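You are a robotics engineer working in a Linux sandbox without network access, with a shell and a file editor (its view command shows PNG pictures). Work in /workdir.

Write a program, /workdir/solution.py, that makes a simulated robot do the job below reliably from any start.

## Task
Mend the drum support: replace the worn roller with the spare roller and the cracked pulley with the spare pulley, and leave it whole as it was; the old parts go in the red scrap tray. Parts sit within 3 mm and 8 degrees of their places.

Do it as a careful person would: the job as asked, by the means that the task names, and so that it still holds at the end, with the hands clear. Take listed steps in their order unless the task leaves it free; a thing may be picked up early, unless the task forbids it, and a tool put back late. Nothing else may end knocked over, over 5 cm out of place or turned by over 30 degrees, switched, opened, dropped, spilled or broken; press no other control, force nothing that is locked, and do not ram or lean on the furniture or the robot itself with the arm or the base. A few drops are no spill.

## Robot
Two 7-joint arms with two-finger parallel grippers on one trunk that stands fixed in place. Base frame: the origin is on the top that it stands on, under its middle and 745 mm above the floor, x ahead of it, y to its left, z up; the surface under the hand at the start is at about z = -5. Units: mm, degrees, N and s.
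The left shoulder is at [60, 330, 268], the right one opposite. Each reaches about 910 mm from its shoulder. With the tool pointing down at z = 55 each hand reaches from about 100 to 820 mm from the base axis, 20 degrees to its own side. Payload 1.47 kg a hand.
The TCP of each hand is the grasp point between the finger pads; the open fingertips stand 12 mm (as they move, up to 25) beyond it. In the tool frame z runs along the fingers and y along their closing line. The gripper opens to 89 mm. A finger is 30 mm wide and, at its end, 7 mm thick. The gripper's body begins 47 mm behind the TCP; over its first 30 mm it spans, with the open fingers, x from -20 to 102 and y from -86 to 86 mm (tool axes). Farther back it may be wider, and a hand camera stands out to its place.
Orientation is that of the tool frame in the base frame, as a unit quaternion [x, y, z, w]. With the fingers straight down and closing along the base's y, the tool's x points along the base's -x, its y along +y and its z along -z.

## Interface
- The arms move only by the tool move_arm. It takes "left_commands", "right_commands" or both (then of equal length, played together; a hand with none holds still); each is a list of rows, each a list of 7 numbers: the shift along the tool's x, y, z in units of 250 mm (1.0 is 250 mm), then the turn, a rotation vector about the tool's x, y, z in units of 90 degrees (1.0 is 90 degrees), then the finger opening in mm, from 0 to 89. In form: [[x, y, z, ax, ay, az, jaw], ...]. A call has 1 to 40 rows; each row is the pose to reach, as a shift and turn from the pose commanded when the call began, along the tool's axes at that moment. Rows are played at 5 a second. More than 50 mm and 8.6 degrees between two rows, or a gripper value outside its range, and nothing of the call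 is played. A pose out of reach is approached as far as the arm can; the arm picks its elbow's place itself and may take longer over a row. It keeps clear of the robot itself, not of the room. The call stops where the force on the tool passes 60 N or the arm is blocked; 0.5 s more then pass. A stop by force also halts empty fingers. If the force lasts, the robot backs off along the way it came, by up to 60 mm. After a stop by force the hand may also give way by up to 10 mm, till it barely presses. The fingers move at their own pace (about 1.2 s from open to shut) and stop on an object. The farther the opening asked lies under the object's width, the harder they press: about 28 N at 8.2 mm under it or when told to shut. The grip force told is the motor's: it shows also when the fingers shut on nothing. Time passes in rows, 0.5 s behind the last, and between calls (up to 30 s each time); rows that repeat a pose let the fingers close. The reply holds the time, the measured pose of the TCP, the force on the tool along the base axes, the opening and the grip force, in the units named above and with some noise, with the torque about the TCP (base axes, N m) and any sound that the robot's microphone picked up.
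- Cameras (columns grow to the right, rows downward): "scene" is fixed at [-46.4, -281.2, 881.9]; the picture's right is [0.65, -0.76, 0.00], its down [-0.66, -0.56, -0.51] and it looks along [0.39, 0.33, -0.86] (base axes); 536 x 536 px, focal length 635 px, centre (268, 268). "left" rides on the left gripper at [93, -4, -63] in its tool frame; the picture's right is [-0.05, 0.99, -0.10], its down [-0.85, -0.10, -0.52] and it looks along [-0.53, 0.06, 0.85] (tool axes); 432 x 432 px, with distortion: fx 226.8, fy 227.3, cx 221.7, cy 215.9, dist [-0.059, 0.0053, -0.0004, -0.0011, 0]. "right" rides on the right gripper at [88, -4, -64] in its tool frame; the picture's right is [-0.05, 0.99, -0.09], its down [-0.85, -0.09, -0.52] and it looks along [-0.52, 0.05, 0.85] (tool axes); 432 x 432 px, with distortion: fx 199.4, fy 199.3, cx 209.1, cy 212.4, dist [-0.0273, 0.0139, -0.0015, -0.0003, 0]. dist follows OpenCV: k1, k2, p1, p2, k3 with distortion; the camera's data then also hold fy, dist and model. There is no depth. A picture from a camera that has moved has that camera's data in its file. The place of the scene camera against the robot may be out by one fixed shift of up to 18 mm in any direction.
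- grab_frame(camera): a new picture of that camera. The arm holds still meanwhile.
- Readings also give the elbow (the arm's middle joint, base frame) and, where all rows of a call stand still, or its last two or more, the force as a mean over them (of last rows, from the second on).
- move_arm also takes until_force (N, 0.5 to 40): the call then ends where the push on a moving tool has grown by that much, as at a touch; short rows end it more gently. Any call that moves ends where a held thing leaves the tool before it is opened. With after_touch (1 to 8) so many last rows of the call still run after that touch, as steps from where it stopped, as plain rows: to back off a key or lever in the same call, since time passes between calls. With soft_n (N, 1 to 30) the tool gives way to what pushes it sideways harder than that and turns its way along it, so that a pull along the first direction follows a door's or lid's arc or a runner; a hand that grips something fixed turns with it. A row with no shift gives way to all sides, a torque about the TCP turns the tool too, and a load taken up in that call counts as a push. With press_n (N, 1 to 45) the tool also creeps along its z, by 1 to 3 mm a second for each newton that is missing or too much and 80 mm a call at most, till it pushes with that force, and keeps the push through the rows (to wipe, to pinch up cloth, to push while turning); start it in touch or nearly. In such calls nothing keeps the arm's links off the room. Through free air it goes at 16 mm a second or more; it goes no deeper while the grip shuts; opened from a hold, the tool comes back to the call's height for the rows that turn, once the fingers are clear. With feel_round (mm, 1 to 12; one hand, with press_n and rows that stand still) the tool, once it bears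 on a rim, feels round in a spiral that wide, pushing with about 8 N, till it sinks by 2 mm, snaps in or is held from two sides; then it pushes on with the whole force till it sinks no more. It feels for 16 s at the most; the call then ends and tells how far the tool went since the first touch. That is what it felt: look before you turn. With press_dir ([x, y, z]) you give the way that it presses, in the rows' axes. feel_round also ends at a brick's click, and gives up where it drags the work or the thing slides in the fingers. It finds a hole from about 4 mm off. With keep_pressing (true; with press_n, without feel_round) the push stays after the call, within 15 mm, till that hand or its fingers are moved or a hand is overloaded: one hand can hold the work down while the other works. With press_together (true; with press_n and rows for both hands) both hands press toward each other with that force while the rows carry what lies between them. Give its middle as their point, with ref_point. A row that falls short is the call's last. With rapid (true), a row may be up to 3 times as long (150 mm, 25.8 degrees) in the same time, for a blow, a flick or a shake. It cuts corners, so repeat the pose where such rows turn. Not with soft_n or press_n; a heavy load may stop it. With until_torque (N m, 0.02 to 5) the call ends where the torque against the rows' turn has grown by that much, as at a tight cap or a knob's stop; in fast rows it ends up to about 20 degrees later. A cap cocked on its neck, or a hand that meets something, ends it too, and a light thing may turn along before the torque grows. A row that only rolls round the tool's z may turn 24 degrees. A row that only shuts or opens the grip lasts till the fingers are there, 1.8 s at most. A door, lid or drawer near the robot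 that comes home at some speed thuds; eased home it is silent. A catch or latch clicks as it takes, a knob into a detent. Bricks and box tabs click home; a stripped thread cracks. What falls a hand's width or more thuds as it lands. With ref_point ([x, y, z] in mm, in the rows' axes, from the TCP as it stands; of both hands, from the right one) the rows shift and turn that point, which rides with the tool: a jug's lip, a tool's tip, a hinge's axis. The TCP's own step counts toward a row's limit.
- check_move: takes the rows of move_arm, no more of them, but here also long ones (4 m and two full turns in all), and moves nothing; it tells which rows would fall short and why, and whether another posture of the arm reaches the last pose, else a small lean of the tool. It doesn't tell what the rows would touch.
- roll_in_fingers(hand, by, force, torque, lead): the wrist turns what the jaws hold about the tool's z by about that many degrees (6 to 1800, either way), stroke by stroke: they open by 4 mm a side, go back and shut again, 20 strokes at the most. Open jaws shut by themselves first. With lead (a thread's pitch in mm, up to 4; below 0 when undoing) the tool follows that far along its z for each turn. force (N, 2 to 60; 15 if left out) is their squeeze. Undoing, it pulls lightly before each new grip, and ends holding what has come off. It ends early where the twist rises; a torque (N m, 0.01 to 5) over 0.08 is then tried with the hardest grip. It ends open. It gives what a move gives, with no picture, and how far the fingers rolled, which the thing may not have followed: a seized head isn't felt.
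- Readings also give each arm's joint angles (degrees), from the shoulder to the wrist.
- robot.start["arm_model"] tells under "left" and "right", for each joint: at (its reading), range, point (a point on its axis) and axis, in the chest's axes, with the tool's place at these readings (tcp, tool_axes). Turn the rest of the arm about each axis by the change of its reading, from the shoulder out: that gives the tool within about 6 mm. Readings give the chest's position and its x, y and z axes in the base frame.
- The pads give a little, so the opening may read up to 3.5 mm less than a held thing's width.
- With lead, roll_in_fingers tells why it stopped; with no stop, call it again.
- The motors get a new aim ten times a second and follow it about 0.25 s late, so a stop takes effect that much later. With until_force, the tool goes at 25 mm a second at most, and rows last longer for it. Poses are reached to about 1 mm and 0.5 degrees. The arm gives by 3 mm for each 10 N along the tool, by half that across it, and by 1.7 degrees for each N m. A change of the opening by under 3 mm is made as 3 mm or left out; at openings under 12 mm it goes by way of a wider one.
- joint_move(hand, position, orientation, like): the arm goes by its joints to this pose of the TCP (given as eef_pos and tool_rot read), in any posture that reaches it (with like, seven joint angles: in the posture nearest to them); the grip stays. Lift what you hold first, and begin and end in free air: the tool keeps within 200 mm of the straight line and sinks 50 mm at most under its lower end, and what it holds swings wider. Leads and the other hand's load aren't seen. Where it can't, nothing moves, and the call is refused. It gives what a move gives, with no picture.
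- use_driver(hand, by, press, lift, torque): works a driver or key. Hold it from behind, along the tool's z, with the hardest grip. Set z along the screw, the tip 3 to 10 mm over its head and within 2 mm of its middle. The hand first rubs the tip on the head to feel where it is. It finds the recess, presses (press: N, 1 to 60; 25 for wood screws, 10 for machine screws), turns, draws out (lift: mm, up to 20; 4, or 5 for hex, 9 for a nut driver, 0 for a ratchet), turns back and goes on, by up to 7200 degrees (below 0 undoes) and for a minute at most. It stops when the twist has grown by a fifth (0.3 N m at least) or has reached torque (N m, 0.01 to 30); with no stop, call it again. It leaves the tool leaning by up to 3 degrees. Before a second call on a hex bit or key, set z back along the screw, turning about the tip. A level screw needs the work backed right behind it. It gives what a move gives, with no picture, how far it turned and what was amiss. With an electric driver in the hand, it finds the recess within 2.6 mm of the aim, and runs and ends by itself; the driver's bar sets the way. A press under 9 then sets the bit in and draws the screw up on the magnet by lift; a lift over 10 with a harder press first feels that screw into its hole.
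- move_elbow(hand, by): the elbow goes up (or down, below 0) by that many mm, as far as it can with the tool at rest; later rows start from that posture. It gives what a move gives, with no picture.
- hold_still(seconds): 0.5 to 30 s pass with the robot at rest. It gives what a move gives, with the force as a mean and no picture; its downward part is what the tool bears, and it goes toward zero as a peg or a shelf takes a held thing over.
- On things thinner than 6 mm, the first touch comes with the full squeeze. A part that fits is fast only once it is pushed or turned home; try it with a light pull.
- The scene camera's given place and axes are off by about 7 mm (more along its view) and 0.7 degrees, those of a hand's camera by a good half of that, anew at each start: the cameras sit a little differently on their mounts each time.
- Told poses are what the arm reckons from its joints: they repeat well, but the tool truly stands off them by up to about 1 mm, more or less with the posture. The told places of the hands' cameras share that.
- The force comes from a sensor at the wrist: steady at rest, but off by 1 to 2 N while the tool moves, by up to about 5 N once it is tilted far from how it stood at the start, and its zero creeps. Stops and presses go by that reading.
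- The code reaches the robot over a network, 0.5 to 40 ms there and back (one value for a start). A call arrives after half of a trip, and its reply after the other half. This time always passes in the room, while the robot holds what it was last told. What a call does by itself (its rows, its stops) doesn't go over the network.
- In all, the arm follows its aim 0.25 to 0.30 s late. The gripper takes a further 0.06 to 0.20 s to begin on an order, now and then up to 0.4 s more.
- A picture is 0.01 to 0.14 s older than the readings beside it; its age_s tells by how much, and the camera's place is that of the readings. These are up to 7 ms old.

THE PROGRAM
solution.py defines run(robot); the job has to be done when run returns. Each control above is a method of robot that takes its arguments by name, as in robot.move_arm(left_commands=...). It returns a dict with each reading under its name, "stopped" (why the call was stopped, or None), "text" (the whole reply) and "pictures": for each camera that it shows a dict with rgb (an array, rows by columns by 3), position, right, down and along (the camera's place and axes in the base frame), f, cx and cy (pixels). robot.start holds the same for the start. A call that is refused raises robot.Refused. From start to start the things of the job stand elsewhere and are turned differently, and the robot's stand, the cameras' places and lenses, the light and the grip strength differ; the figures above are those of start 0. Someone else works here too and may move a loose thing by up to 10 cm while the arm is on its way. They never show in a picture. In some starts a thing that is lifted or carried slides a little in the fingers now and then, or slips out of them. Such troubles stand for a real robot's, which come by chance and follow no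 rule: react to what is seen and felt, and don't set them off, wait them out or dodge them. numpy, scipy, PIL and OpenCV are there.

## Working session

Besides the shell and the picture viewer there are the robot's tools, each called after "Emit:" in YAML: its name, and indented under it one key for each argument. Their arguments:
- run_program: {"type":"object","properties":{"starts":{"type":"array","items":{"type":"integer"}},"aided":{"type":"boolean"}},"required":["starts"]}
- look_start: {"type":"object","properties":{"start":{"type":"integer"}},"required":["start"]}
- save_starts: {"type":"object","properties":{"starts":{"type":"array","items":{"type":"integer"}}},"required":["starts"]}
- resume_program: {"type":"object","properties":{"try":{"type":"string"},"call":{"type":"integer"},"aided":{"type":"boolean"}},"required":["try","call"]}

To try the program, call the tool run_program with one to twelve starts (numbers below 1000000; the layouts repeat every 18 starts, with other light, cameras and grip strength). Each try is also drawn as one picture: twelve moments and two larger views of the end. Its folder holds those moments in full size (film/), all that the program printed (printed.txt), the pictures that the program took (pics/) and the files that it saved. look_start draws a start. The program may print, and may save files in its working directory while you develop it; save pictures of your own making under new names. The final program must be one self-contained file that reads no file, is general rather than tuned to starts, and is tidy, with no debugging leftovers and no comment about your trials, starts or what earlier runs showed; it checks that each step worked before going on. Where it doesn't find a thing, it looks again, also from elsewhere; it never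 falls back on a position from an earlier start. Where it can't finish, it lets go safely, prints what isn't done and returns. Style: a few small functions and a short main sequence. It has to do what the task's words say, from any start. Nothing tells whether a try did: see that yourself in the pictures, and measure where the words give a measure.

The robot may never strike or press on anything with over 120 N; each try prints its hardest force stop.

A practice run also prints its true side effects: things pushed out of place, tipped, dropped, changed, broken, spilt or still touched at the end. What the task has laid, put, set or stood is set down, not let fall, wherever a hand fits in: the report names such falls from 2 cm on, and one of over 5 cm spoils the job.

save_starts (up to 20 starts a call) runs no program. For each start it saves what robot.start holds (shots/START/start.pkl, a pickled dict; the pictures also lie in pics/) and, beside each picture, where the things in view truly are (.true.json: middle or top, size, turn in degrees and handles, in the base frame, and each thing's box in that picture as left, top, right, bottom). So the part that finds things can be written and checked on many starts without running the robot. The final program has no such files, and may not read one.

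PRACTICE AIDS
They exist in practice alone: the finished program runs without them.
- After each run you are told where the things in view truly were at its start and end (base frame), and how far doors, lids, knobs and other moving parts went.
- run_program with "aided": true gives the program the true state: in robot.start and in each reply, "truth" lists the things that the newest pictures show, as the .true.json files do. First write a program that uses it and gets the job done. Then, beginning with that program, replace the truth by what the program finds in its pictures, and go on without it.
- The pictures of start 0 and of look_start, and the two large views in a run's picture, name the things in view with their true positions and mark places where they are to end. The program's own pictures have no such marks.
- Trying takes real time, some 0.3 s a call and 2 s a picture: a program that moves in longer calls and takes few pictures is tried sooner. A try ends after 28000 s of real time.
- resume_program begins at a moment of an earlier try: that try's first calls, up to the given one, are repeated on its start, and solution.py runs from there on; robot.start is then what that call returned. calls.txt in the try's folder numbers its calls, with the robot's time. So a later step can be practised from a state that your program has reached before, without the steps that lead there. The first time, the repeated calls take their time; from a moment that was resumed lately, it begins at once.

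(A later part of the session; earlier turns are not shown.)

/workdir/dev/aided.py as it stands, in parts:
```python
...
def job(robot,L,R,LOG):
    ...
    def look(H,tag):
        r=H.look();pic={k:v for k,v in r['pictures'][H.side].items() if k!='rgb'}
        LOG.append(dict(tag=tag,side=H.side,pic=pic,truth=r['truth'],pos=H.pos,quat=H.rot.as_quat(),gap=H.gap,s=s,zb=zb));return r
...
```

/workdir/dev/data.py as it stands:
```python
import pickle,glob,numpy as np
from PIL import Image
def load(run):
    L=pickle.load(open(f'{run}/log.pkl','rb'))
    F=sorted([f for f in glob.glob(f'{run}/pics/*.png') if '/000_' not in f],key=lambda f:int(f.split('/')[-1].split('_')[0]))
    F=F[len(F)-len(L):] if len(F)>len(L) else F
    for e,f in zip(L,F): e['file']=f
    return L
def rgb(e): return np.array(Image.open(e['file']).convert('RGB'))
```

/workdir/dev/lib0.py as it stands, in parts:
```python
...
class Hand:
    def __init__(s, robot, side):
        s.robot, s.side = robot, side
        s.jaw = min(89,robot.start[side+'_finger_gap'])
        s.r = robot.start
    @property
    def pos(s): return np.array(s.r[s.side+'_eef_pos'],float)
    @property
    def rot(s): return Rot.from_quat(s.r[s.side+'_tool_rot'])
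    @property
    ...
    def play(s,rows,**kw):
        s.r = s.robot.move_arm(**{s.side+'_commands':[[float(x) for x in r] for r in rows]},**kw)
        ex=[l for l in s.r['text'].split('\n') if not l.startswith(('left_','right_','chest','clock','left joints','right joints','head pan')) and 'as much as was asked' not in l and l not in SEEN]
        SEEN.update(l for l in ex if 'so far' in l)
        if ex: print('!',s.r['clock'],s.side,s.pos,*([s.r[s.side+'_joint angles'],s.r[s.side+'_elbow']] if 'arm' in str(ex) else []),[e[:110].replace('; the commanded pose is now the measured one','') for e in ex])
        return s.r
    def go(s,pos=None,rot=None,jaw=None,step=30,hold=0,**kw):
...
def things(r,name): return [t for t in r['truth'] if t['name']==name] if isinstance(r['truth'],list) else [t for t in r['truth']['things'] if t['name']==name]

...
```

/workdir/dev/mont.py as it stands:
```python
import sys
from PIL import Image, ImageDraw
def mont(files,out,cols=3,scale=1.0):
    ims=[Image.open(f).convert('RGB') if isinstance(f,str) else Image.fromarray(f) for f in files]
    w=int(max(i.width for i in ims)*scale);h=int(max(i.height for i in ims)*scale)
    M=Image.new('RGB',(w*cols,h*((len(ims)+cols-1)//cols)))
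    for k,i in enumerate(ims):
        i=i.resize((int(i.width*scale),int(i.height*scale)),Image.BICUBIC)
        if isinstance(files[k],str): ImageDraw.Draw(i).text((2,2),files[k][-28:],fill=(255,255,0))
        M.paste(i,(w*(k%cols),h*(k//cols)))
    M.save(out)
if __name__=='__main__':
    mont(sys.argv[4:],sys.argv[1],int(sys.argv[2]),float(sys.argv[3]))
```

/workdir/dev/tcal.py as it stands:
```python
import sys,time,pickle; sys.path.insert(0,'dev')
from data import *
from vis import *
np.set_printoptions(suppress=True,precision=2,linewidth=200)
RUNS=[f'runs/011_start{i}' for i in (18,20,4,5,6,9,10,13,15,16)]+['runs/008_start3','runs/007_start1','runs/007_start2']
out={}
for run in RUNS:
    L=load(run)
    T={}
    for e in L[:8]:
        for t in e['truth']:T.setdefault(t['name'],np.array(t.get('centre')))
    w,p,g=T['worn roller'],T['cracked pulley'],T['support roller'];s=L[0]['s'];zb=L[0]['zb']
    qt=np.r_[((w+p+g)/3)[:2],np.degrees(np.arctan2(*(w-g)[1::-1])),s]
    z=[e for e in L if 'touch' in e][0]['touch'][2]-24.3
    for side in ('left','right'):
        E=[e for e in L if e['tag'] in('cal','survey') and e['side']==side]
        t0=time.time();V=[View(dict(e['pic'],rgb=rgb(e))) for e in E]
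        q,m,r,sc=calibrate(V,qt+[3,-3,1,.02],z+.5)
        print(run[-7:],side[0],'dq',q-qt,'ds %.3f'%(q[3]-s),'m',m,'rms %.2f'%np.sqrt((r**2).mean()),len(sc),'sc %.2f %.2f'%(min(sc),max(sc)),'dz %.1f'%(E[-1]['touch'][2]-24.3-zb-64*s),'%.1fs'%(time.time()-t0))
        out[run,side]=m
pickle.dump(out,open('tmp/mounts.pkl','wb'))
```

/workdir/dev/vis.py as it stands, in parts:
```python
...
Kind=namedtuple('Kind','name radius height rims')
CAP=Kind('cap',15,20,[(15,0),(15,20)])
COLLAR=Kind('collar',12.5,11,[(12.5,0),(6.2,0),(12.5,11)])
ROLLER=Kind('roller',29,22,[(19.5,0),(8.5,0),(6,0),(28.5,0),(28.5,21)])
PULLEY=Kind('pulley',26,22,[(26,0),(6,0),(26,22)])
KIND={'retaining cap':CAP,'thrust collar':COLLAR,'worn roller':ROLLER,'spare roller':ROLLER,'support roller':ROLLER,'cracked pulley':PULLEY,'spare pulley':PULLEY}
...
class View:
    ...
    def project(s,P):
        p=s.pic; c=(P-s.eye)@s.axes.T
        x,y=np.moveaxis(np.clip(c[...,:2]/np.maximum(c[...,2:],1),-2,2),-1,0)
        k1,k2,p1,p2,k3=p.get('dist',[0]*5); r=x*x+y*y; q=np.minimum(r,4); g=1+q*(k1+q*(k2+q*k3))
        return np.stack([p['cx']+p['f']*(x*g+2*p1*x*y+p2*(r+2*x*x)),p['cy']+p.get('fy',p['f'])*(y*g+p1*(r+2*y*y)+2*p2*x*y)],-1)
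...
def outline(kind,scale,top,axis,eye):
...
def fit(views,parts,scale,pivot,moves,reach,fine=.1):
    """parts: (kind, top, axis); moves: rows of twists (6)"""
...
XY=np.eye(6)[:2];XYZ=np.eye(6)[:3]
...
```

View /workdir/tmp/m.png

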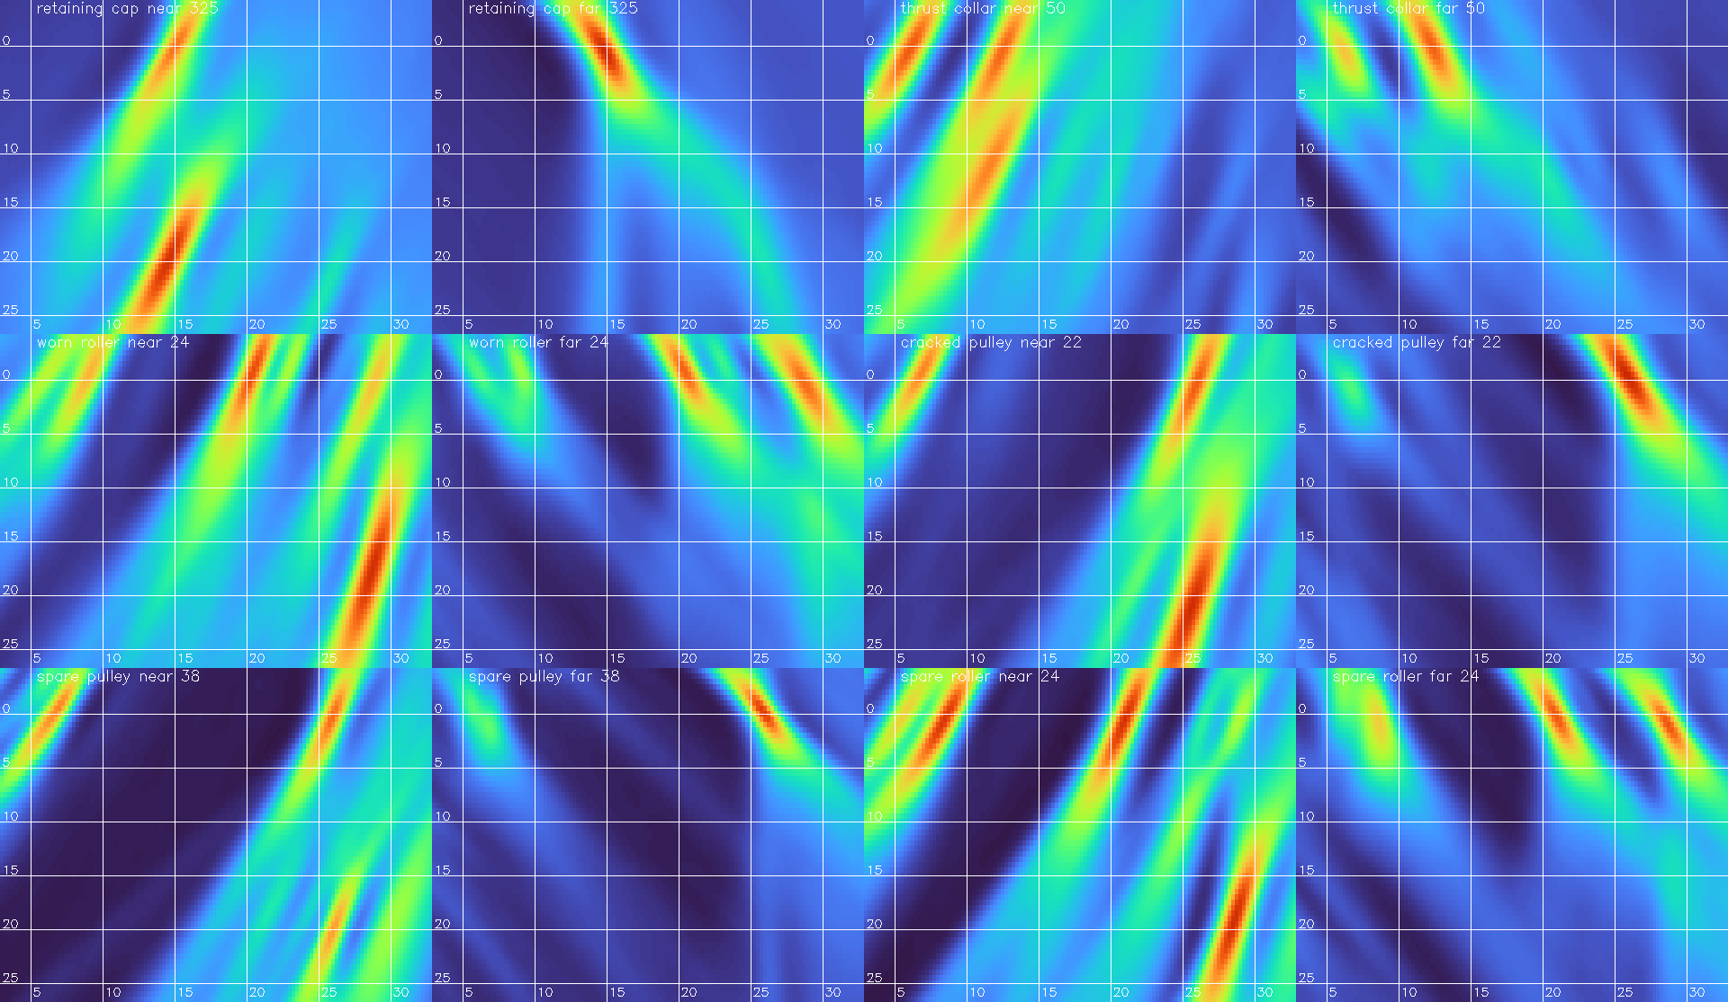

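```bash
cd /workdir && python3 - <<'E'
s=open('dev/vis.py').read()
s=s.replace("[(15,0),(15,20)]","[(14.7,0),(14.7,19)]").replace("[(12.5,0),(6.2,0),(12.5,11)]","[(12.2,0),(6.3,0),(12.2,10)]").replace("[(19.5,0),(8.5,0),(6,0),(28.5,0),(28.5,21)]","[(20.5,0),(8.5,0),(28.5,0),(28.7,18.5)]").replace("[(26,0),(6,0),(26,22)]","[(25.8,0),(6.4,0),(25.8,20.5)]")
open('dev/vis.py','w').write(s)
E
python3 dev/tcal.py | cut -c1-110 | awk 'NR%2==1'; python3 - <<'E'
import pickle,numpy as np,cv2
C=pickle.load(open('/workdir/tmp/cols.pkl','rb'))
np.set_printoptions(suppress=True,precision=2,linewidth=200)
B={'retaining cap':[7,30],'thrust collar':[2,9,25],'worn roller':[15,25],'cracked pulley':[18],'spare pulley':[2,18,38],'spare roller':[2,15,25,38]}
for n,bs in B.items():
    A=np.array([c[-1] for c in C[n]]);sc=np.array([c[3] for c in C[n]])
    print(n,len(A),'score',np.percentile(sc,[0,5,50,100]))
    for b in bs:
        c=A[:,b];l=np.log(c+.08);lab=cv2.cvtColor(c[None].astype(np.float32),cv2.COLOR_RGB2Lab)[0]
        P=lambda x:np.percentile(x,[0,5,50,95,100])
        print('  r',b,'L',P(lab[:,0]).round(),'a',P(lab[:,1]).round(),'b',P(lab[:,2]).round(),'R/G',P(l[:,0]-l[:,1]),'B/G',P(l[:,2]-l[:,1]))
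E
```

```text
start18 l dq [ 0.2  -0.09  0.06 -0.01] ds -0.009 m [-0.18  3.14 -4.1   0.09 -0.2   0.01] rms 0.15 10 sc 0.78 0
start20 l dq [ 0.4   0.21  0.64 -0.  ] ds -0.003 m [ 1.67 -2.04 -2.29  0.16 -0.22  0.13] rms 0.11 11 sc 0.55 0
_start4 l dq [ 1.23 -1.45 -0.05  0.01] ds 0.007 m [-1.92 -1.69 -2.12 -0.19 -0.09  0.43] rms 0.13 12 sc 0.60 0.
_start5 l dq [ 0.41 -0.53  0.11  0.  ] ds 0.002 m [-3.11 -2.04  3.86  0.48 -0.52 -0.18] rms 0.17 9 sc 0.76 0.8
_start6 l dq [ 1.14 -0.82  0.25  0.01] ds 0.009 m [-0.2  -5.94  4.25  0.15  0.11  0.16] rms 0.13 11 sc 0.49 0.
_start9 l dq [ 0.52  0.06  0.21 -0.01] ds -0.005 m [ 1.83 -0.72 -4.15  0.39  0.18  0.23] rms 0.11 11 sc 0.62 0
start10 l dq [-2.02  0.96 -0.55 -0.01] ds -0.007 m [-0.08  2.34  5.43  0.04 -0.35 -0.44] rms 0.26 12 sc 0.46 0
start13 l dq [-0.06  0.48  0.13 -0.01] ds -0.006 m [ 1.04  4.15 -5.15  0.31 -0.24  0.21] rms 0.16 11 sc 0.55 0
start15 l dq [-0.16 -0.06 -0.03 -0.  ] ds -0.001 m [ 0.22  2.83 -4.86  0.28 -0.01  0.23] rms 0.09 11 sc 0.66 0
start16 l dq [ 0.44 -0.5   0.29 -0.  ] ds -0.004 m [ 2.22  0.7  -1.64  0.13 -0.1   0.23] rms 0.18 11 sc 0.72 0
_start3 l dq [ 0.16 -0.32 -0.19 -0.  ] ds -0.002 m [ 1.34 -0.86  7.14  0.53 -0.02 -0.18] rms 0.07 10 sc 0.63 0
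_start1 l dq [ 0.73  0.4   0.1  -0.  ] ds -0.003 m [ 0.78 -2.55 -8.13 -0.39 -0.31 -0.12] rms 0.18 12 sc 0.69 0
_start2 l dq [-0.89  0.02 -0.29 -0.  ] ds -0.003 m [3.91 0.64 1.55 0.31 0.07 0.1 ] rms 0.12 12 sc 0.68 0.87 dz
retaining cap 608 score [0.51 0.72 0.82 0.94]
  r 7 L [24. 33. 48. 67. 78.] a [-1.  5. 12. 23. 30.] b [-75. -66. -48. -36. -29.] R/G [-0.84 -0.73 -0.5  -0.17 -0.12] B/G [0.25 0.32 0.51 0.64 0.74]
  r 30 L [19. 32. 49. 70. 97.] a [-12.  -8.  -4.   1.   6.] b [-13.  -9.  -0.  21.  29.] R/G [-0.23 -0.17 -0.09  0.06  0.17] B/G [-0.46 -0.32 -0.02  0.08  0.12]
thrust collar 131 score [0.4  0.51 0.78 0.86]
  r 2 L [ 4.  6. 21. 47. 51.] a [-8. -6. -2.  2.  4.] b [-3. -1.  6. 23. 27.] R/G [-0.34 -0.2   0.02  0.13  0.18] B/G [-1.1  -0.84 -0.18  0.01  0.03]
  r 9 L [28. 32. 62. 97. 99.] a [-8. -3.  4. 10. 16.] b [ 5. 12. 39. 58. 65.] R/G [0.   0.02 0.2  0.31 0.32] B/G [-1.4  -1.32 -0.77 -0.09 -0.04]
  r 25 L [24. 27. 46. 58. 62.] a [-10.  -8.  -4.   5.   7.] b [-13.  -9.  -2.  14.  19.] R/G [-0.2  -0.18 -0.12  0.17  0.24] B/G [-0.35 -0.2   0.01  0.08  0.11]
worn roller 29 score [0.41 0.43 0.53 0.7 ]
  r 15 L [30. 37. 49. 58. 69.] a [ 9. 10. 12. 15. 20.] b [27. 27. 34. 41. 43.] R/G [0.24 0.25 0.3  0.37 0.38] B/G [-0.89 -0.8  -0.48 -0.34 -0.32]
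  r 25 L [20. 25. 36. 45. 55.] a [ 6.  7.  8. 10. 13.] b [11. 12. 16. 22. 25.] R/G [0.16 0.18 0.23 0.31 0.33] B/G [-0.48 -0.44 -0.21 -0.14 -0.12]
cracked pulley 27 score [0.51 0.57 0.64 0.84]
  r 18 L [52. 55. 68. 84. 90.] a [-5. -1.  2.  6. 10.] b [47. 48. 58. 66. 68.] R/G [0.11 0.15 0.18 0.22 0.26] B/G [-1.08 -1.04 -0.88 -0.77 -0.68]
spare pulley 53 score [0.44 0.49 0.7  0.86]
  r 2 L [13. 15. 42. 86. 97.] a [-5. -4.  0.  3.  4.] b [-4. -4.  5. 12. 22.] R/G [-0.18 -0.05  0.02  0.09  0.17] B/G [-0.44 -0.29 -0.07  0.03  0.04]
  r 18 L [ 72.  77.  90. 100. 100.] a [-8. -4.  0.  3.  4.] b [-5. -1.  8. 16. 18.] R/G [-0.04 -0.01  0.02  0.06  0.07] B/G [-0.15 -0.14 -0.06  0.01  0.04]
  r 38 L [33. 34. 47. 62. 67.] a [-10.  -8.  -2.   2.   7.] b [-8. -3.  4. 13. 19.] R/G [-0.22 -0.16 -0.    0.1   0.17] B/G [-0.22 -0.17 -0.06  0.02  0.09]
spare roller 47 score [0.41 0.45 0.65 0.7 ]
  r 2 L [ 5.  6. 13. 70. 77.] a [-4. -3.  2.  9. 11.] b [ 1.  6. 13. 22. 26.] R/G [-0.01  0.    0.19  0.37  0.4 ] B/G [-0.94 -0.82 -0.58 -0.09 -0.01]
  r 15 L [66. 76. 87. 99. 99.] a [-7. -5. -2.  2.  5.] b [ 2.  5. 14. 19. 21.] R/G [-0.03 -0.    0.03  0.07  0.08] B/G [-0.18 -0.16 -0.12 -0.03 -0.02]
  r 25 L [ 6.  7. 12. 23. 24.] a [-3. -2. -0.  1.  2.] b [-5. -2.  3.  6.  7.] R/G [-0.06 -0.04  0.04  0.09  0.1 ] B/G [-0.2  -0.19 -0.1   0.05  0.11]
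  r 38 L [27. 29. 40. 59. 64.] a [-10.  -8.  -5.  -2.  -0.] b [-10.  -7.  -0.  11.  14.] R/G [-0.23 -0.18 -0.13  0.02  0.04] B/G [-0.2  -0.17 -0.02  0.07  0.1 ]
```

```bash
cd /workdir && cat > dev/theld.py <<'E'
import sys,time,pickle; sys.path.insert(0,'dev')
from data import *
from vis import *
np.set_printoptions(suppress=True,precision=2,linewidth=200)
M=pickle.load(open('tmp/mounts.pkl','rb'))
st={}
for run in sorted({r for r,_ in M}):
    L=load(run)
    for e in L:
        w,*n=e['tag'].split();n=' '.join(n)
        if w not in('shut','held'):continue
        v=View(dict(e['pic'],rgb=rgb(e)),M[run,e['side']]);s=e['s'];R=Rot.from_quat(e['quat']);k=KIND[n]
        c=[t for t in e['truth'] if t['name']==n]
        if not c: continue
        t=min(c,key=lambda t:np.linalg.norm(t['centre']-e['pos']));off=R.inv().apply(t['centre']-e['pos'])
        if np.linalg.norm(off)>30:continue
        if w=='shut':off0=off;z0=off[2];k0=0
        X,Y,Z=R.as_matrix().T
        mid=e['pos']+Z*z0;top=mid-Z*k.height*s/2
        tw,sc=fit([v],[(k,top,-Z)],s,mid,[np.r_[X,0,0,0],np.r_[Z,0,0,0],np.r_[0,0,0,Y*2.5]],6)
        t2,sc2=fit([v],[(k,top,-Z)],s,mid,[np.r_[X,0,0,0],np.r_[Y,0,0,0],np.r_[Z,0,0,0]],6)
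        est=np.array([tw[:3]@X,tw[:3]@Z+z0,tw[3:]@Y]);e2=R.inv().apply(t2[:3])+[0,0,z0]
        if w=='shut':est0=est-[off[0],off[2],0]
        st.setdefault(n,[]).append([est[0]-off[0],est[1]-off[2],est[2],sc,*(e2-off),e2[1],sc2])
        if abs(off-off0).max()>1.6 or t['tilt']>1:
            k0+=1
            if k0==1:print(e['file'][5:],e['tag'],'off',off,'was',off0,'tilt',t['tilt'],'est',est)
for n,a in st.items():
    a=np.array(a);print(n,len(a),'\n mean',a.mean(0),'\n std ',a.std(0),'\n min ',a.min(0),'\n max ',a.max(0))
E
time python3 dev/theld.py
```

```text
011_start10/pics/050_left.png held retaining cap off [ 1.89 -1.58 15.01] was [ 0.09 -0.24 16.  ] tilt 1 est [ 0.89 14.11  3.47]
011_start10/pics/093_left.png held worn roller off [ 1.86  1.51 13.28] was [-0.56  0.63 12.2 ] tilt 0 est [-0.39 10.2  -1.39]
011_start10/pics/135_left.png held cracked pulley off [ 3.49  0.55 13.34] was [ 1.12  0.55 12.99] tilt 2 est [2.33 9.99 0.28]
011_start13/pics/202_left.png held thrust collar off [-0.76  0.31 25.1 ] was [-0.09  0.21 21.9 ] tilt 0 est [-0.56 24.79 -2.78]
011_start15/pics/174_right.png shut spare pulley off [-0.4   0.06 13.  ] was [-0.4   0.06 13.  ] tilt 11 est [-0.94 13.55 10.14]
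011_start16/pics/199_left.png held thrust collar off [-0.36  0.21 21.2 ] was [ 0.   0.  21.4] tilt 2 est [-1.89 23.23 -4.17]
retaining cap 158 
 mean [ 0.39 -1.2   0.27  0.54  0.65  0.13 -1.34  0.24  0.54] 
 std  [1.   1.36 2.59 0.05 0.99 0.6  1.28 0.43 0.04] 
 min  [-2.79 -4.65 -8.89  0.42 -1.69 -1.38 -4.83 -1.06  0.45] 
 max  [3.76 1.94 5.28 0.68 3.62 2.08 0.47 1.56 0.67]
thrust collar 79 
 mean [-0.26 -0.89 -1.91  0.48  0.58  0.1  -1.5   0.22  0.49] 
 std  [2.01 2.12 2.8  0.08 1.12 0.56 1.4  0.39 0.08] 
 min  [-4.36 -7.24 -7.78  0.34 -1.68 -1.31 -4.36 -1.17  0.37] 
 max  [7.24 2.68 8.06 0.66 3.21 1.91 0.6  1.   0.65]
worn roller 36 
 mean [ 0.06 -0.24 -1.64  0.48  0.98 -0.1  -0.92  0.13  0.48] 
 std  [0.99 1.27 0.67 0.05 0.78 0.49 1.21 0.35 0.03] 
 min  [-2.25 -3.08 -2.78  0.38 -1.58 -1.17 -3.64 -0.56  0.41] 
 max  [2.9  1.98 0.69 0.55 2.58 0.9  0.96 0.83 0.53]
cracked pulley 35 
 mean [ 0.15 -1.   -1.05  0.56  0.85  0.05 -1.49  0.22  0.57] 
 std  [0.89 1.28 0.75 0.1  0.72 0.62 1.01 0.45 0.1 ] 
 min  [-1.38 -3.74 -3.47  0.37 -1.1  -1.15 -3.4  -0.72  0.41] 
 max  [2.86 0.83 0.42 0.69 2.2  1.35 0.03 0.94 0.69]
spare roller 43 
 mean [ 0.12 -0.01 -1.25  0.61  0.91 -0.12 -0.56 -0.14  0.61] 
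 std  [0.71 0.54 0.32 0.03 0.59 0.47 0.56 0.27 0.02] 
 min  [-0.95 -0.89 -1.94  0.54 -0.16 -1.   -1.44 -0.72  0.56] 
 max  [ 1.75  1.25 -0.56  0.67  2.64  0.74  0.42  0.39  0.64]
spare pulley 43 
 mean [-1.04  0.11 -0.16  0.59 -0.19 -0.32 -0.79 -0.32  0.58] 
 std  [2.29 1.5  3.77 0.03 1.71 0.67 1.48 0.57 0.08] 
 min  [-6.8  -2.58 -7.36  0.5  -7.85 -2.67 -5.94 -2.5   0.32] 
 max  [ 2.43  4.06 10.83  0.65  1.52  0.67  3.78  0.72  0.66]
real	0m24.094s
user	0m23.735s
sys	0m0.643s
```

```bash
cd /workdir && cat > dev/tshow.py <<'E'
import sys,time,pickle; sys.path.insert(0,'dev')
from data import *
from vis import *
from mont import mont
M=pickle.load(open('tmp/mounts.pkl','rb'))
def crop(v,mid,P,half=40,size=300):
    c=v.project(mid);h=half*v.pic['f']/np.linalg.norm(mid-v.eye)*1.1;k=size/2/h
    A=np.array([[k,0,size/2-k*c[0]],[0,k,size/2-k*c[1]]]);im=cv2.warpAffine(v.pic['rgb'],A,(size,size),flags=cv2.INTER_CUBIC)
    for u in v.project(P):cv2.circle(im,tuple(np.rint(A@np.r_[u,1]).astype(int).tolist()),1,(255,0,255),-1)
    return im
if __name__=='__main__':
  ims=[]
  for run in ('runs/011_start10','runs/011_start16','runs/011_start6','runs/011_start13'):
    L=load(run);seen=set()
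    for e in L[::-1]:
        w,*n=e['tag'].split();n=' '.join(n)
        if w!='held' or n in seen or n=='worn roller':continue
        seen.add(n)
        v=View(dict(e['pic'],rgb=rgb(e)),M[run,e['side']]);s=e['s'];R=Rot.from_quat(e['quat']);k=KIND[n]
        t=min([t for t in e['truth'] if t['name']==n],key=lambda t:np.linalg.norm(t['centre']-e['pos']))
        X,Y,Z=R.as_matrix().T
        mid=e['pos']+Z*((t['centre']-e['pos'])@Z);top=mid-Z*k.height*s/2
        ims.append(crop(v,mid,outline(k,s,top,-Z,v.eye)[0],k.radius+10))
  mont(ims,'tmp/m.png',5,1)
E
python3 dev/tshow.py
```

```text
(no output)
```

View /workdir/tmp/m.png

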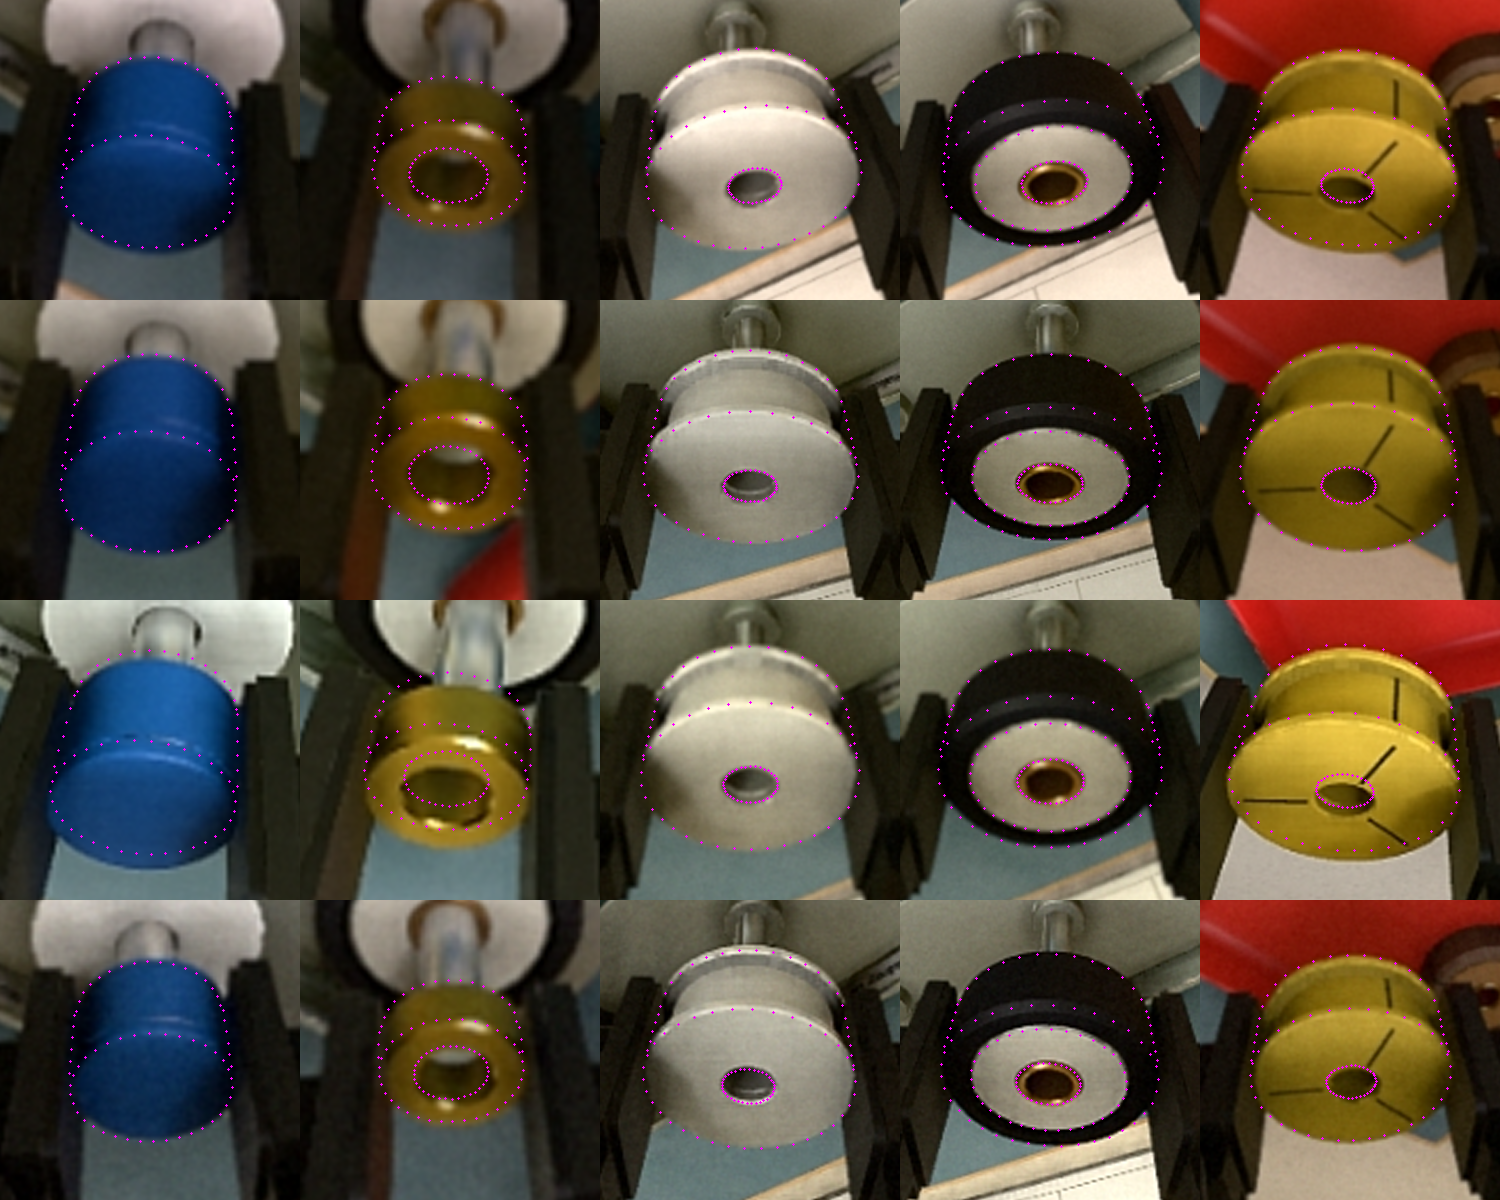

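```bash
cd /workdir && python3 - <<'E'
import sys,time,pickle; sys.path.insert(0,'dev')
from data import *
from vis import *
np.set_printoptions(suppress=True,precision=1,linewidth=200)
M=pickle.load(open('tmp/mounts.pkl','rb'))
for run in ('runs/011_start10',):
    L=load(run)
    for e in L:
        w,*n=e['tag'].split();n=' '.join(n)
        if w not in('shut','held') or e['side']!='left':continue
        v=View(dict(e['pic'],rgb=rgb(e)),M[run,e['side']]);s=e['s'];R=Rot.from_quat(e['quat']);k=KIND[n]
        t=min([t for t in e['truth'] if t['name']==n],key=lambda t:np.linalg.norm(t['centre']-e['pos']))
        X,Y,Z=R.as_matrix().T
        if w=='shut':z0=(t['centre']-e['pos'])@Z
        mid=e['pos']+Z*z0;top=mid-Z*k.height*s/2
        tw,sc=fit([v],[(k,top,-Z)],s,mid,XY,4)
        print(e['tag'][:14].ljust(14),e['pos'],'true-told',t['centre']-e['pos'],'seen in tool',R.inv().apply(tw[:3])[:2])
E
```

```text
shut retaining [372.9 131.2  83. ] true-told [  0.1  -0.2 -16. ] seen in tool [-1.1  0.2]
held retaining [372.8 131.1 116.2] true-told [  0.2  -1.1 -15.2] seen in tool [-0.9  0.2]
held retaining [291.1  79.5 116. ] true-told [ -0.1  -2.5 -15. ] seen in tool [-1.1  0.2]
shut thrust co [373.6 130.8  73.3] true-told [ -0.6   1.2 -21.3] seen in tool [-3.8 -0. ]
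held thrust co [373.7 131.1 115.4] true-told [ -0.7   0.9 -21.4] seen in tool [-3.9  0.1]
held thrust co [304.8   9.6 115.6] true-told [  0.2   0.4 -20.6] seen in tool [-5.   0.8]
shut worn roll [373.1 130.2  48.2] true-told [ -0.1   0.8 -12.2] seen in tool [-1.8  0.5]
held worn roll [372.6 130.9 116.2] true-told [ -0.6   1.1 -12.2] seen in tool [-2.2  0.8]
held worn roll [348.  342.1 115.3] true-told [ -2.   -1.1 -13.3] seen in tool [-1.8  0.7]
shut retaining [392.2  37.2  73.4] true-told [ -0.2  -0.2 -16.4] seen in tool [-1.1 -0.4]
held retaining [392.1  36.7 115.1] true-told [ -0.1   0.3 -16.1] seen in tool [-1.3  0.3]
held retaining [319.  -58.3 116.2] true-told [  0.    0.3 -16.2] seen in tool [-2.4 -0.3]
shut cracked p [392.1  37.4  49. ] true-told [ -1.1  -0.4 -13. ] seen in tool [0.  0.4]
held cracked p [392.6  37.5 115.5] true-told [ -0.6  -0.5 -12.5] seen in tool [-3.3  0.1]
held cracked p [369.6 269.6 115.3] true-told [ -2.6  -2.6 -13.3] seen in tool [-2.5 -0.3]
shut thrust co [306.   12.2  30.9] true-told [  1.   -1.2 -20.9] seen in tool [-0.8  0.3]
held thrust co [305.8  12.7 116.1] true-told [  0.2  -0.7 -21.1] seen in tool [-0.8  0.2]
held thrust co [372.7 130.4 115.2] true-told [  0.3  -0.4 -21.2] seen in tool [-0.2  0.2]
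held thrust co [372.3 131.2 103.4] true-told [ -0.3  -1.2 -21.4] seen in tool [-0.4  0.4]
shut retaining [293.2  79.7  30.4] true-told [ -0.2  -0.7 -16.4] seen in tool [-0.6  0. ]
held retaining [294.1  79.2 116. ] true-told [ -0.1  -2.2 -15. ] seen in tool [-0.7  0.2]
held retaining [373.6 132.3 115.8] true-told [ -0.6  -1.3 -15.8] seen in tool [-0.4  0.3]
held retaining [373.9 132.6 102.4] true-told [  0.1  -1.6 -15.4] seen in tool [-0.4  0.4]
shut retaining [ 304.1 -138.1   31. ] true-told [ -0.1  -0.9 -17. ] seen in tool [-1.1 -0.2]
held retaining [ 303.9 -137.6  115.6] true-told [ -0.9  -1.4 -16.6] seen in tool [-2.7 -0.9]
held retaining [391.6  36.9 114.9] true-told [ -0.6  -0.9 -15.9] seen in tool [-1.1  0. ]
held retaining [392.9  37.8  92. ] true-told [ -0.9  -0.8 -16. ] seen in tool [-1.3  0.3]
```

```bash
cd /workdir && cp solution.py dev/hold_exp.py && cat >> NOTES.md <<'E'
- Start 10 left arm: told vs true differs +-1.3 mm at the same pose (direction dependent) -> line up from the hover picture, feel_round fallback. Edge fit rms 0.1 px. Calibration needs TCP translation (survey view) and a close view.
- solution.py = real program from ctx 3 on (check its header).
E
cat > solution.py <<'E'
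"""Mend the drum support: swap the worn roller and the cracked pulley for the spares.

All parts are round, so they are found by fitting their rims to the edges in the hand
cameras' pictures. Lengths are in mm, angles in degrees and forces in N. The sizes given
here are nominal ones; the kit's real scale is measured from the spacing of its shafts.
"""
from collections import namedtuple
from dataclasses import dataclass, field, replace
from itertools import product

import cv2
import numpy as np
from scipy.optimize import least_squares
from scipy.spatial.transform import Rotation

# rims: (radius, depth under the top face); colours: (colour, radius on the top face)
Kind = namedtuple("Kind", "name radius height rims colours")
ROLLER_RIMS = ((20.5, 0), (8.5, 0), (28.5, 0), (28.7, 18.5))
PULLEY_RIMS = ((25.8, 0), (6.4, 0), (25.8, 21))
CAP = Kind("cap", 15, 20, ((14.7, 0), (14.7, 19)), (("blue", 10),))
COLLAR = Kind("collar", 12.5, 11, ((12.2, 0), (6.3, 0), (12.2, 10)), (("brass", 9.5),))
ROLLER = Kind("sound roller", 29, 22, ROLLER_RIMS, (("white", 16), ("black", 25)))
WORN_ROLLER = Kind("worn roller", 29, 22, ROLLER_RIMS, (("brown", 16), ("brown", 25)))
PULLEY = Kind("sound pulley", 26, 22, PULLEY_RIMS, (("white", 20),))
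CRACKED_PULLEY = Kind("cracked pulley", 26, 22, PULLEY_RIMS, (("yellow", 20),))

LAB_RANGES = {
    "blue": ((10, -10, -128), (95, 60, -20)),
    "brass": ((20, -12, 2), (101, 25, 128)),
    "white": ((55, -14, -14), (101, 14, 30)),
    "black": ((0, -10, -12), (34, 10, 12)),
    "brown": ((15, 3, 6), (80, 28, 52)),
    "yellow": ((35, -15, 35), (101, 20, 128)),
    "red": ((8, 30, 8), (75, 128, 62)),
}

SPACING = 100                                # from shaft to shaft
WHEEL_FOOT = 21.8                            # heights are counted from the kit's board
SHAFT_TOP = {-1: 70, 0: 59, 1: 70}           # by seat: right, middle, left
LEVELS = (-8.5, 0, 16, 21.8, 43.8, 54.8)     # table, board, plate and places on a shaft
TRAY_FLOOR, TRAY_RIM = 3, 30
TRIES = 6

UP = np.array([0.0, 0.0, 1.0])
SLIDE, SLIDE_AND_RISE, SLIDE_AND_TURN = (np.eye(6)[k] for k in ([0, 1], [0, 1, 2], [0, 1, 5]))
RING = np.array([[np.cos(a), np.sin(a), 0] for a in np.radians(np.arange(0, 360, 10))])


class Setback(Exception):
    """A step did not work out."""


def require(condition, trouble):
    if not condition:
        raise Setback(trouble)


def unit(vectors):
    return vectors / np.maximum(np.linalg.norm(vectors, axis=-1, keepdims=True), 1e-9)


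def apart(a, b):
    """Level distance between points."""
    return np.linalg.norm((a - b)[..., :2], axis=-1)


def at_height(point, z):
    return np.array([point[0], point[1], z])


def turned(angle, vectors):
    return Rotation.from_euler("z", angle, degrees=True).apply(vectors)


def pointing_down(yaw, lean=0.0, roll=0.0):
    """Tool orientation; a positive lean takes the wrist over to the camera's side."""
    return Rotation.from_euler("ZYX", [yaw, -lean, roll], degrees=True) * Rotation.from_quat([0, 1, 0, 0])


def fingertip(gap):
    """How far the fingertips stand beyond the TCP at this opening."""
    return np.interp(gap, [0, 20, 40, 50, 60, 75, 89], [24.3, 24.9, 24, 22.6, 21, 17.1, 12.1])


# ---------------------------------------------------------------- pictures

def edge_field(lab):
    """Edge directions as (cos, sin) of twice the normal's angle, about 1 long on an edge."""
    gx, gy = cv2.Scharr(lab, -1, 1, 0) / 32, cv2.Scharr(lab, -1, 0, 1) / 32
    xx, yy, xy = (gx * gx).sum(2), (gy * gy).sum(2), (gx * gy).sum(2)
    peak = cv2.GaussianBlur(cv2.dilate(xx + yy, np.ones((3, 3))), (0, 0), 0.7)
    return np.dstack([xx - yy, 2 * xy]) / (peak + 1)[..., None]


def coloured(lab, colour):
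    low, high = LAB_RANGES[colour]
    return ((lab > low) & (lab < high)).all(-1).astype(np.float32)


def level_grid(centre, reach):
    """A level square of points 1 mm apart, x along its rows."""
    steps = np.arange(-reach, reach + 1.0)
    return centre + np.stack(np.meshgrid(steps, steps, 0.0), -1)[:, :, 0]


def ring_mean(image, radius, weight=np.ones_like):
    """The mean over a ring round each pixel, weighted by a function of twice the bearing."""
    y, x = np.mgrid[-36:37, -36:37]
    ring = np.exp(-2 * (np.hypot(x, y) - radius) ** 2)
    return cv2.filter2D(image, -1, ring * weight(2 * np.arctan2(y, x)) / ring.sum())


class View:
    """One picture and the camera that took it."""

    def __init__(self, picture, mount):
        self.picture = picture
        rgb = cv2.GaussianBlur(np.asarray(picture["rgb"], np.float32) / 255, (0, 0), 0.8)
        self.lab = cv2.cvtColor(rgb, cv2.COLOR_RGB2Lab)
        self.edges = edge_field(self.lab)
        self.correct(mount)

    def correct(self, mount):
        """Shift and turn the told camera pose by the camera's error on its mount."""
        axes = np.array([self.picture[key] for key in ("right", "down", "along")], float)
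        self.eye = self.picture["position"] + mount[:3] @ axes
        self.axes = Rotation.from_rotvec(mount[3:], degrees=True).as_matrix() @ axes

    def project(self, points):
        lens = self.picture
        local = (points - self.eye) @ self.axes.T
        x, y = np.moveaxis(np.clip(local[..., :2] / np.maximum(local[..., 2:], 1), -3, 3), -1, 0)
        k1, k2, p1, p2, k3 = lens.get("dist", np.zeros(5))
        r2 = np.minimum(x * x + y * y, 4)
        gain = 1 + r2 * (k1 + r2 * (k2 + r2 * k3))
        u = x * gain + 2 * p1 * x * y + p2 * (r2 + 2 * x * x)
        v = y * gain + 2 * p2 * x * y + p1 * (r2 + 2 * y * y)
        return np.stack([lens["cx"] + lens["f"] * u, lens["cy"] + lens.get("fy", lens["f"]) * v], -1)

    def sample(self, image, points, unseen=0.0):
        """The image's values at a two-dimensional array of points."""
        pixels = self.project(points).astype(np.float32)
        return cv2.remap(image, pixels, None, cv2.INTER_LINEAR, borderValue=unseen)

    def clutter(self, points):
        """For each row of points, the share that does not lie on plain ground."""
        busy = (np.linalg.norm(self.edges, axis=2) > 0.6) | (self.lab[..., 0] < 14)
        busy = cv2.dilate(busy.astype(np.float32), np.ones((3, 3)))
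        return self.sample(busy, points, unseen=1.0).mean(1)

    def likeness(self, kind, scale, centre):
        """How much of a part's top face has the colours that it should have."""
        top = centre + UP * kind.height * scale / 2
        return min(coloured(self.sample(self.lab, top + RING[None] * radius * scale), colour).mean()
                   for colour, radius in kind.colours)

    def sightings(self, kind, scale, near, reach):
        """(score, centre) of the upright parts of a kind round a point and level with it."""
        rise = UP * kind.height * scale / 2
        grid = level_grid(near + rise, reach)
        lab = cv2.GaussianBlur(self.sample(self.lab, grid), (0, 0), 0.7)
        cos, sin = cv2.split(edge_field(lab))
        score = np.mean([ring_mean(cos, radius * scale, np.cos) + ring_mean(sin, radius * scale, np.sin)
                         for radius, depth in kind.rims if depth == 0], 0)
        for colour, radius in kind.colours:
            score *= ring_mean(coloured(lab, colour), radius * scale) > 0.65
        peaks = (score > 0.3) & (score == cv2.dilate(score, np.ones((21, 21))))
        return sorted(zip(score[peaks], grid[peaks] - rise), key=lambda seen: -seen[0])

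    def outline(self, kind, scale, centre):
        """Points on the visible edges of an upright part, and the edges' directions."""
        top = centre + UP * kind.height * scale / 2
        points, tangents = [], []
        for radius, depth in np.array(kind.rims) * scale:
            outward = RING[(RING @ (self.eye - top) > radius) | (depth == 0)]
            points.append(top - UP * depth + outward * radius)
            tangents.append(np.cross(UP, outward))
        return np.vstack(points), np.vstack(tangents)


def fit(views, shapes, scale, motions, reach):
    """Move (kind, centre) shapes as one body till their outlines lie on the pictures' edges.

    Returns the best mix of the given motions (shift, then turn about the shapes' middle)
    and the share of the outline that finds an edge there.
    """
    pivot = np.mean([centre for _, centre in shapes], 0)
    outlines = [[np.vstack(rows) for rows in zip(*(view.outline(kind, scale, centre) for kind, centre in shapes))]
                for view in views]
    random, best = np.random.default_rng(0), np.zeros(6)
    for spread in np.geomspace(reach, 0.15, 8):
        trials = np.vstack([best, best + random.uniform(-spread, spread, (400, len(motions))) @ motions])
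        turns = Rotation.from_rotvec(-trials[:, 3:], degrees=True).as_matrix()
        hits = []
        for view, (points, tangents) in zip(views, outlines):
            moved = (points - pivot) @ turns + (pivot + trials[:, :3])[:, None]
            tx, ty = unit(view.project(moved[0] + 0.1 * tangents @ turns[0]) - view.project(moved[0])).T
            hits.append((view.sample(view.edges, moved) * np.c_[ty * ty - tx * tx, -2 * tx * ty]).sum(2))
        scores = np.hstack(hits).clip(0).mean(1)
        best = trials[scores.argmax()]
    return best, scores.max()


# ---------------------------------------------------------------- the things and the hands

@dataclass(eq=False)
class Part:
    kind: Kind
    centre: np.ndarray = None                          # where it last was, if off the support
    blocked_yaws: list = field(default_factory=list)   # grasps that met an obstacle


@dataclass
class Support:
    origin: np.ndarray   # on the board under the middle shaft
    yaw: float           # the direction from its front to its back
    scale: float
    stacks: dict         # the parts on each seat, lowest first

    def point(self, along, back=0.0, up=0.0):
        return self.origin + turned(self.yaw, [back, along, up]) * self.scale

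    def local(self, points):
        """(back, along, up) of points."""
        return turned(-self.yaw, points - self.origin) / self.scale

    def place(self, seat, part):
        """The centre of a part on a seat, where it is or would come next."""
        stack = self.stacks[seat]
        below = stack[:stack.index(part)] if part in stack else stack
        return self.point(seat * SPACING, up=WHEEL_FOOT + sum(p.kind.height for p in below) + part.kind.height / 2)

    def seat_of(self, part):
        return next((seat for seat, stack in self.stacks.items() if part in stack), None)

    def shapes(self, which=slice(None)):
        """(kind, centre) of the mounted parts."""
        return [(part.kind, self.place(seat, part)) for seat, stack in self.stacks.items() for part in stack[which]]

    def tops(self):
        return self.shapes(slice(-1, None))

    def cap_top(self, seat):
        return self.place(seat, self.stacks[seat][-1]) + UP * CAP.height * self.scale / 2


class Hand:
    """One arm with its gripper and camera; side is 1 for the left and -1 for the right."""

    def __init__(self, robot, side):
        self.robot, self.side, self.name = robot, side, "left" if side > 0 else "right"
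        self.shoulder = np.array([60.0, 330.0 * side, 268.0])
        self.mount = np.zeros(6)
        self.jaw, self.resting, self.snapped = 89.0, False, False
        self.load, self.load_offset, self.load_lean = None, np.zeros(3), 0.0
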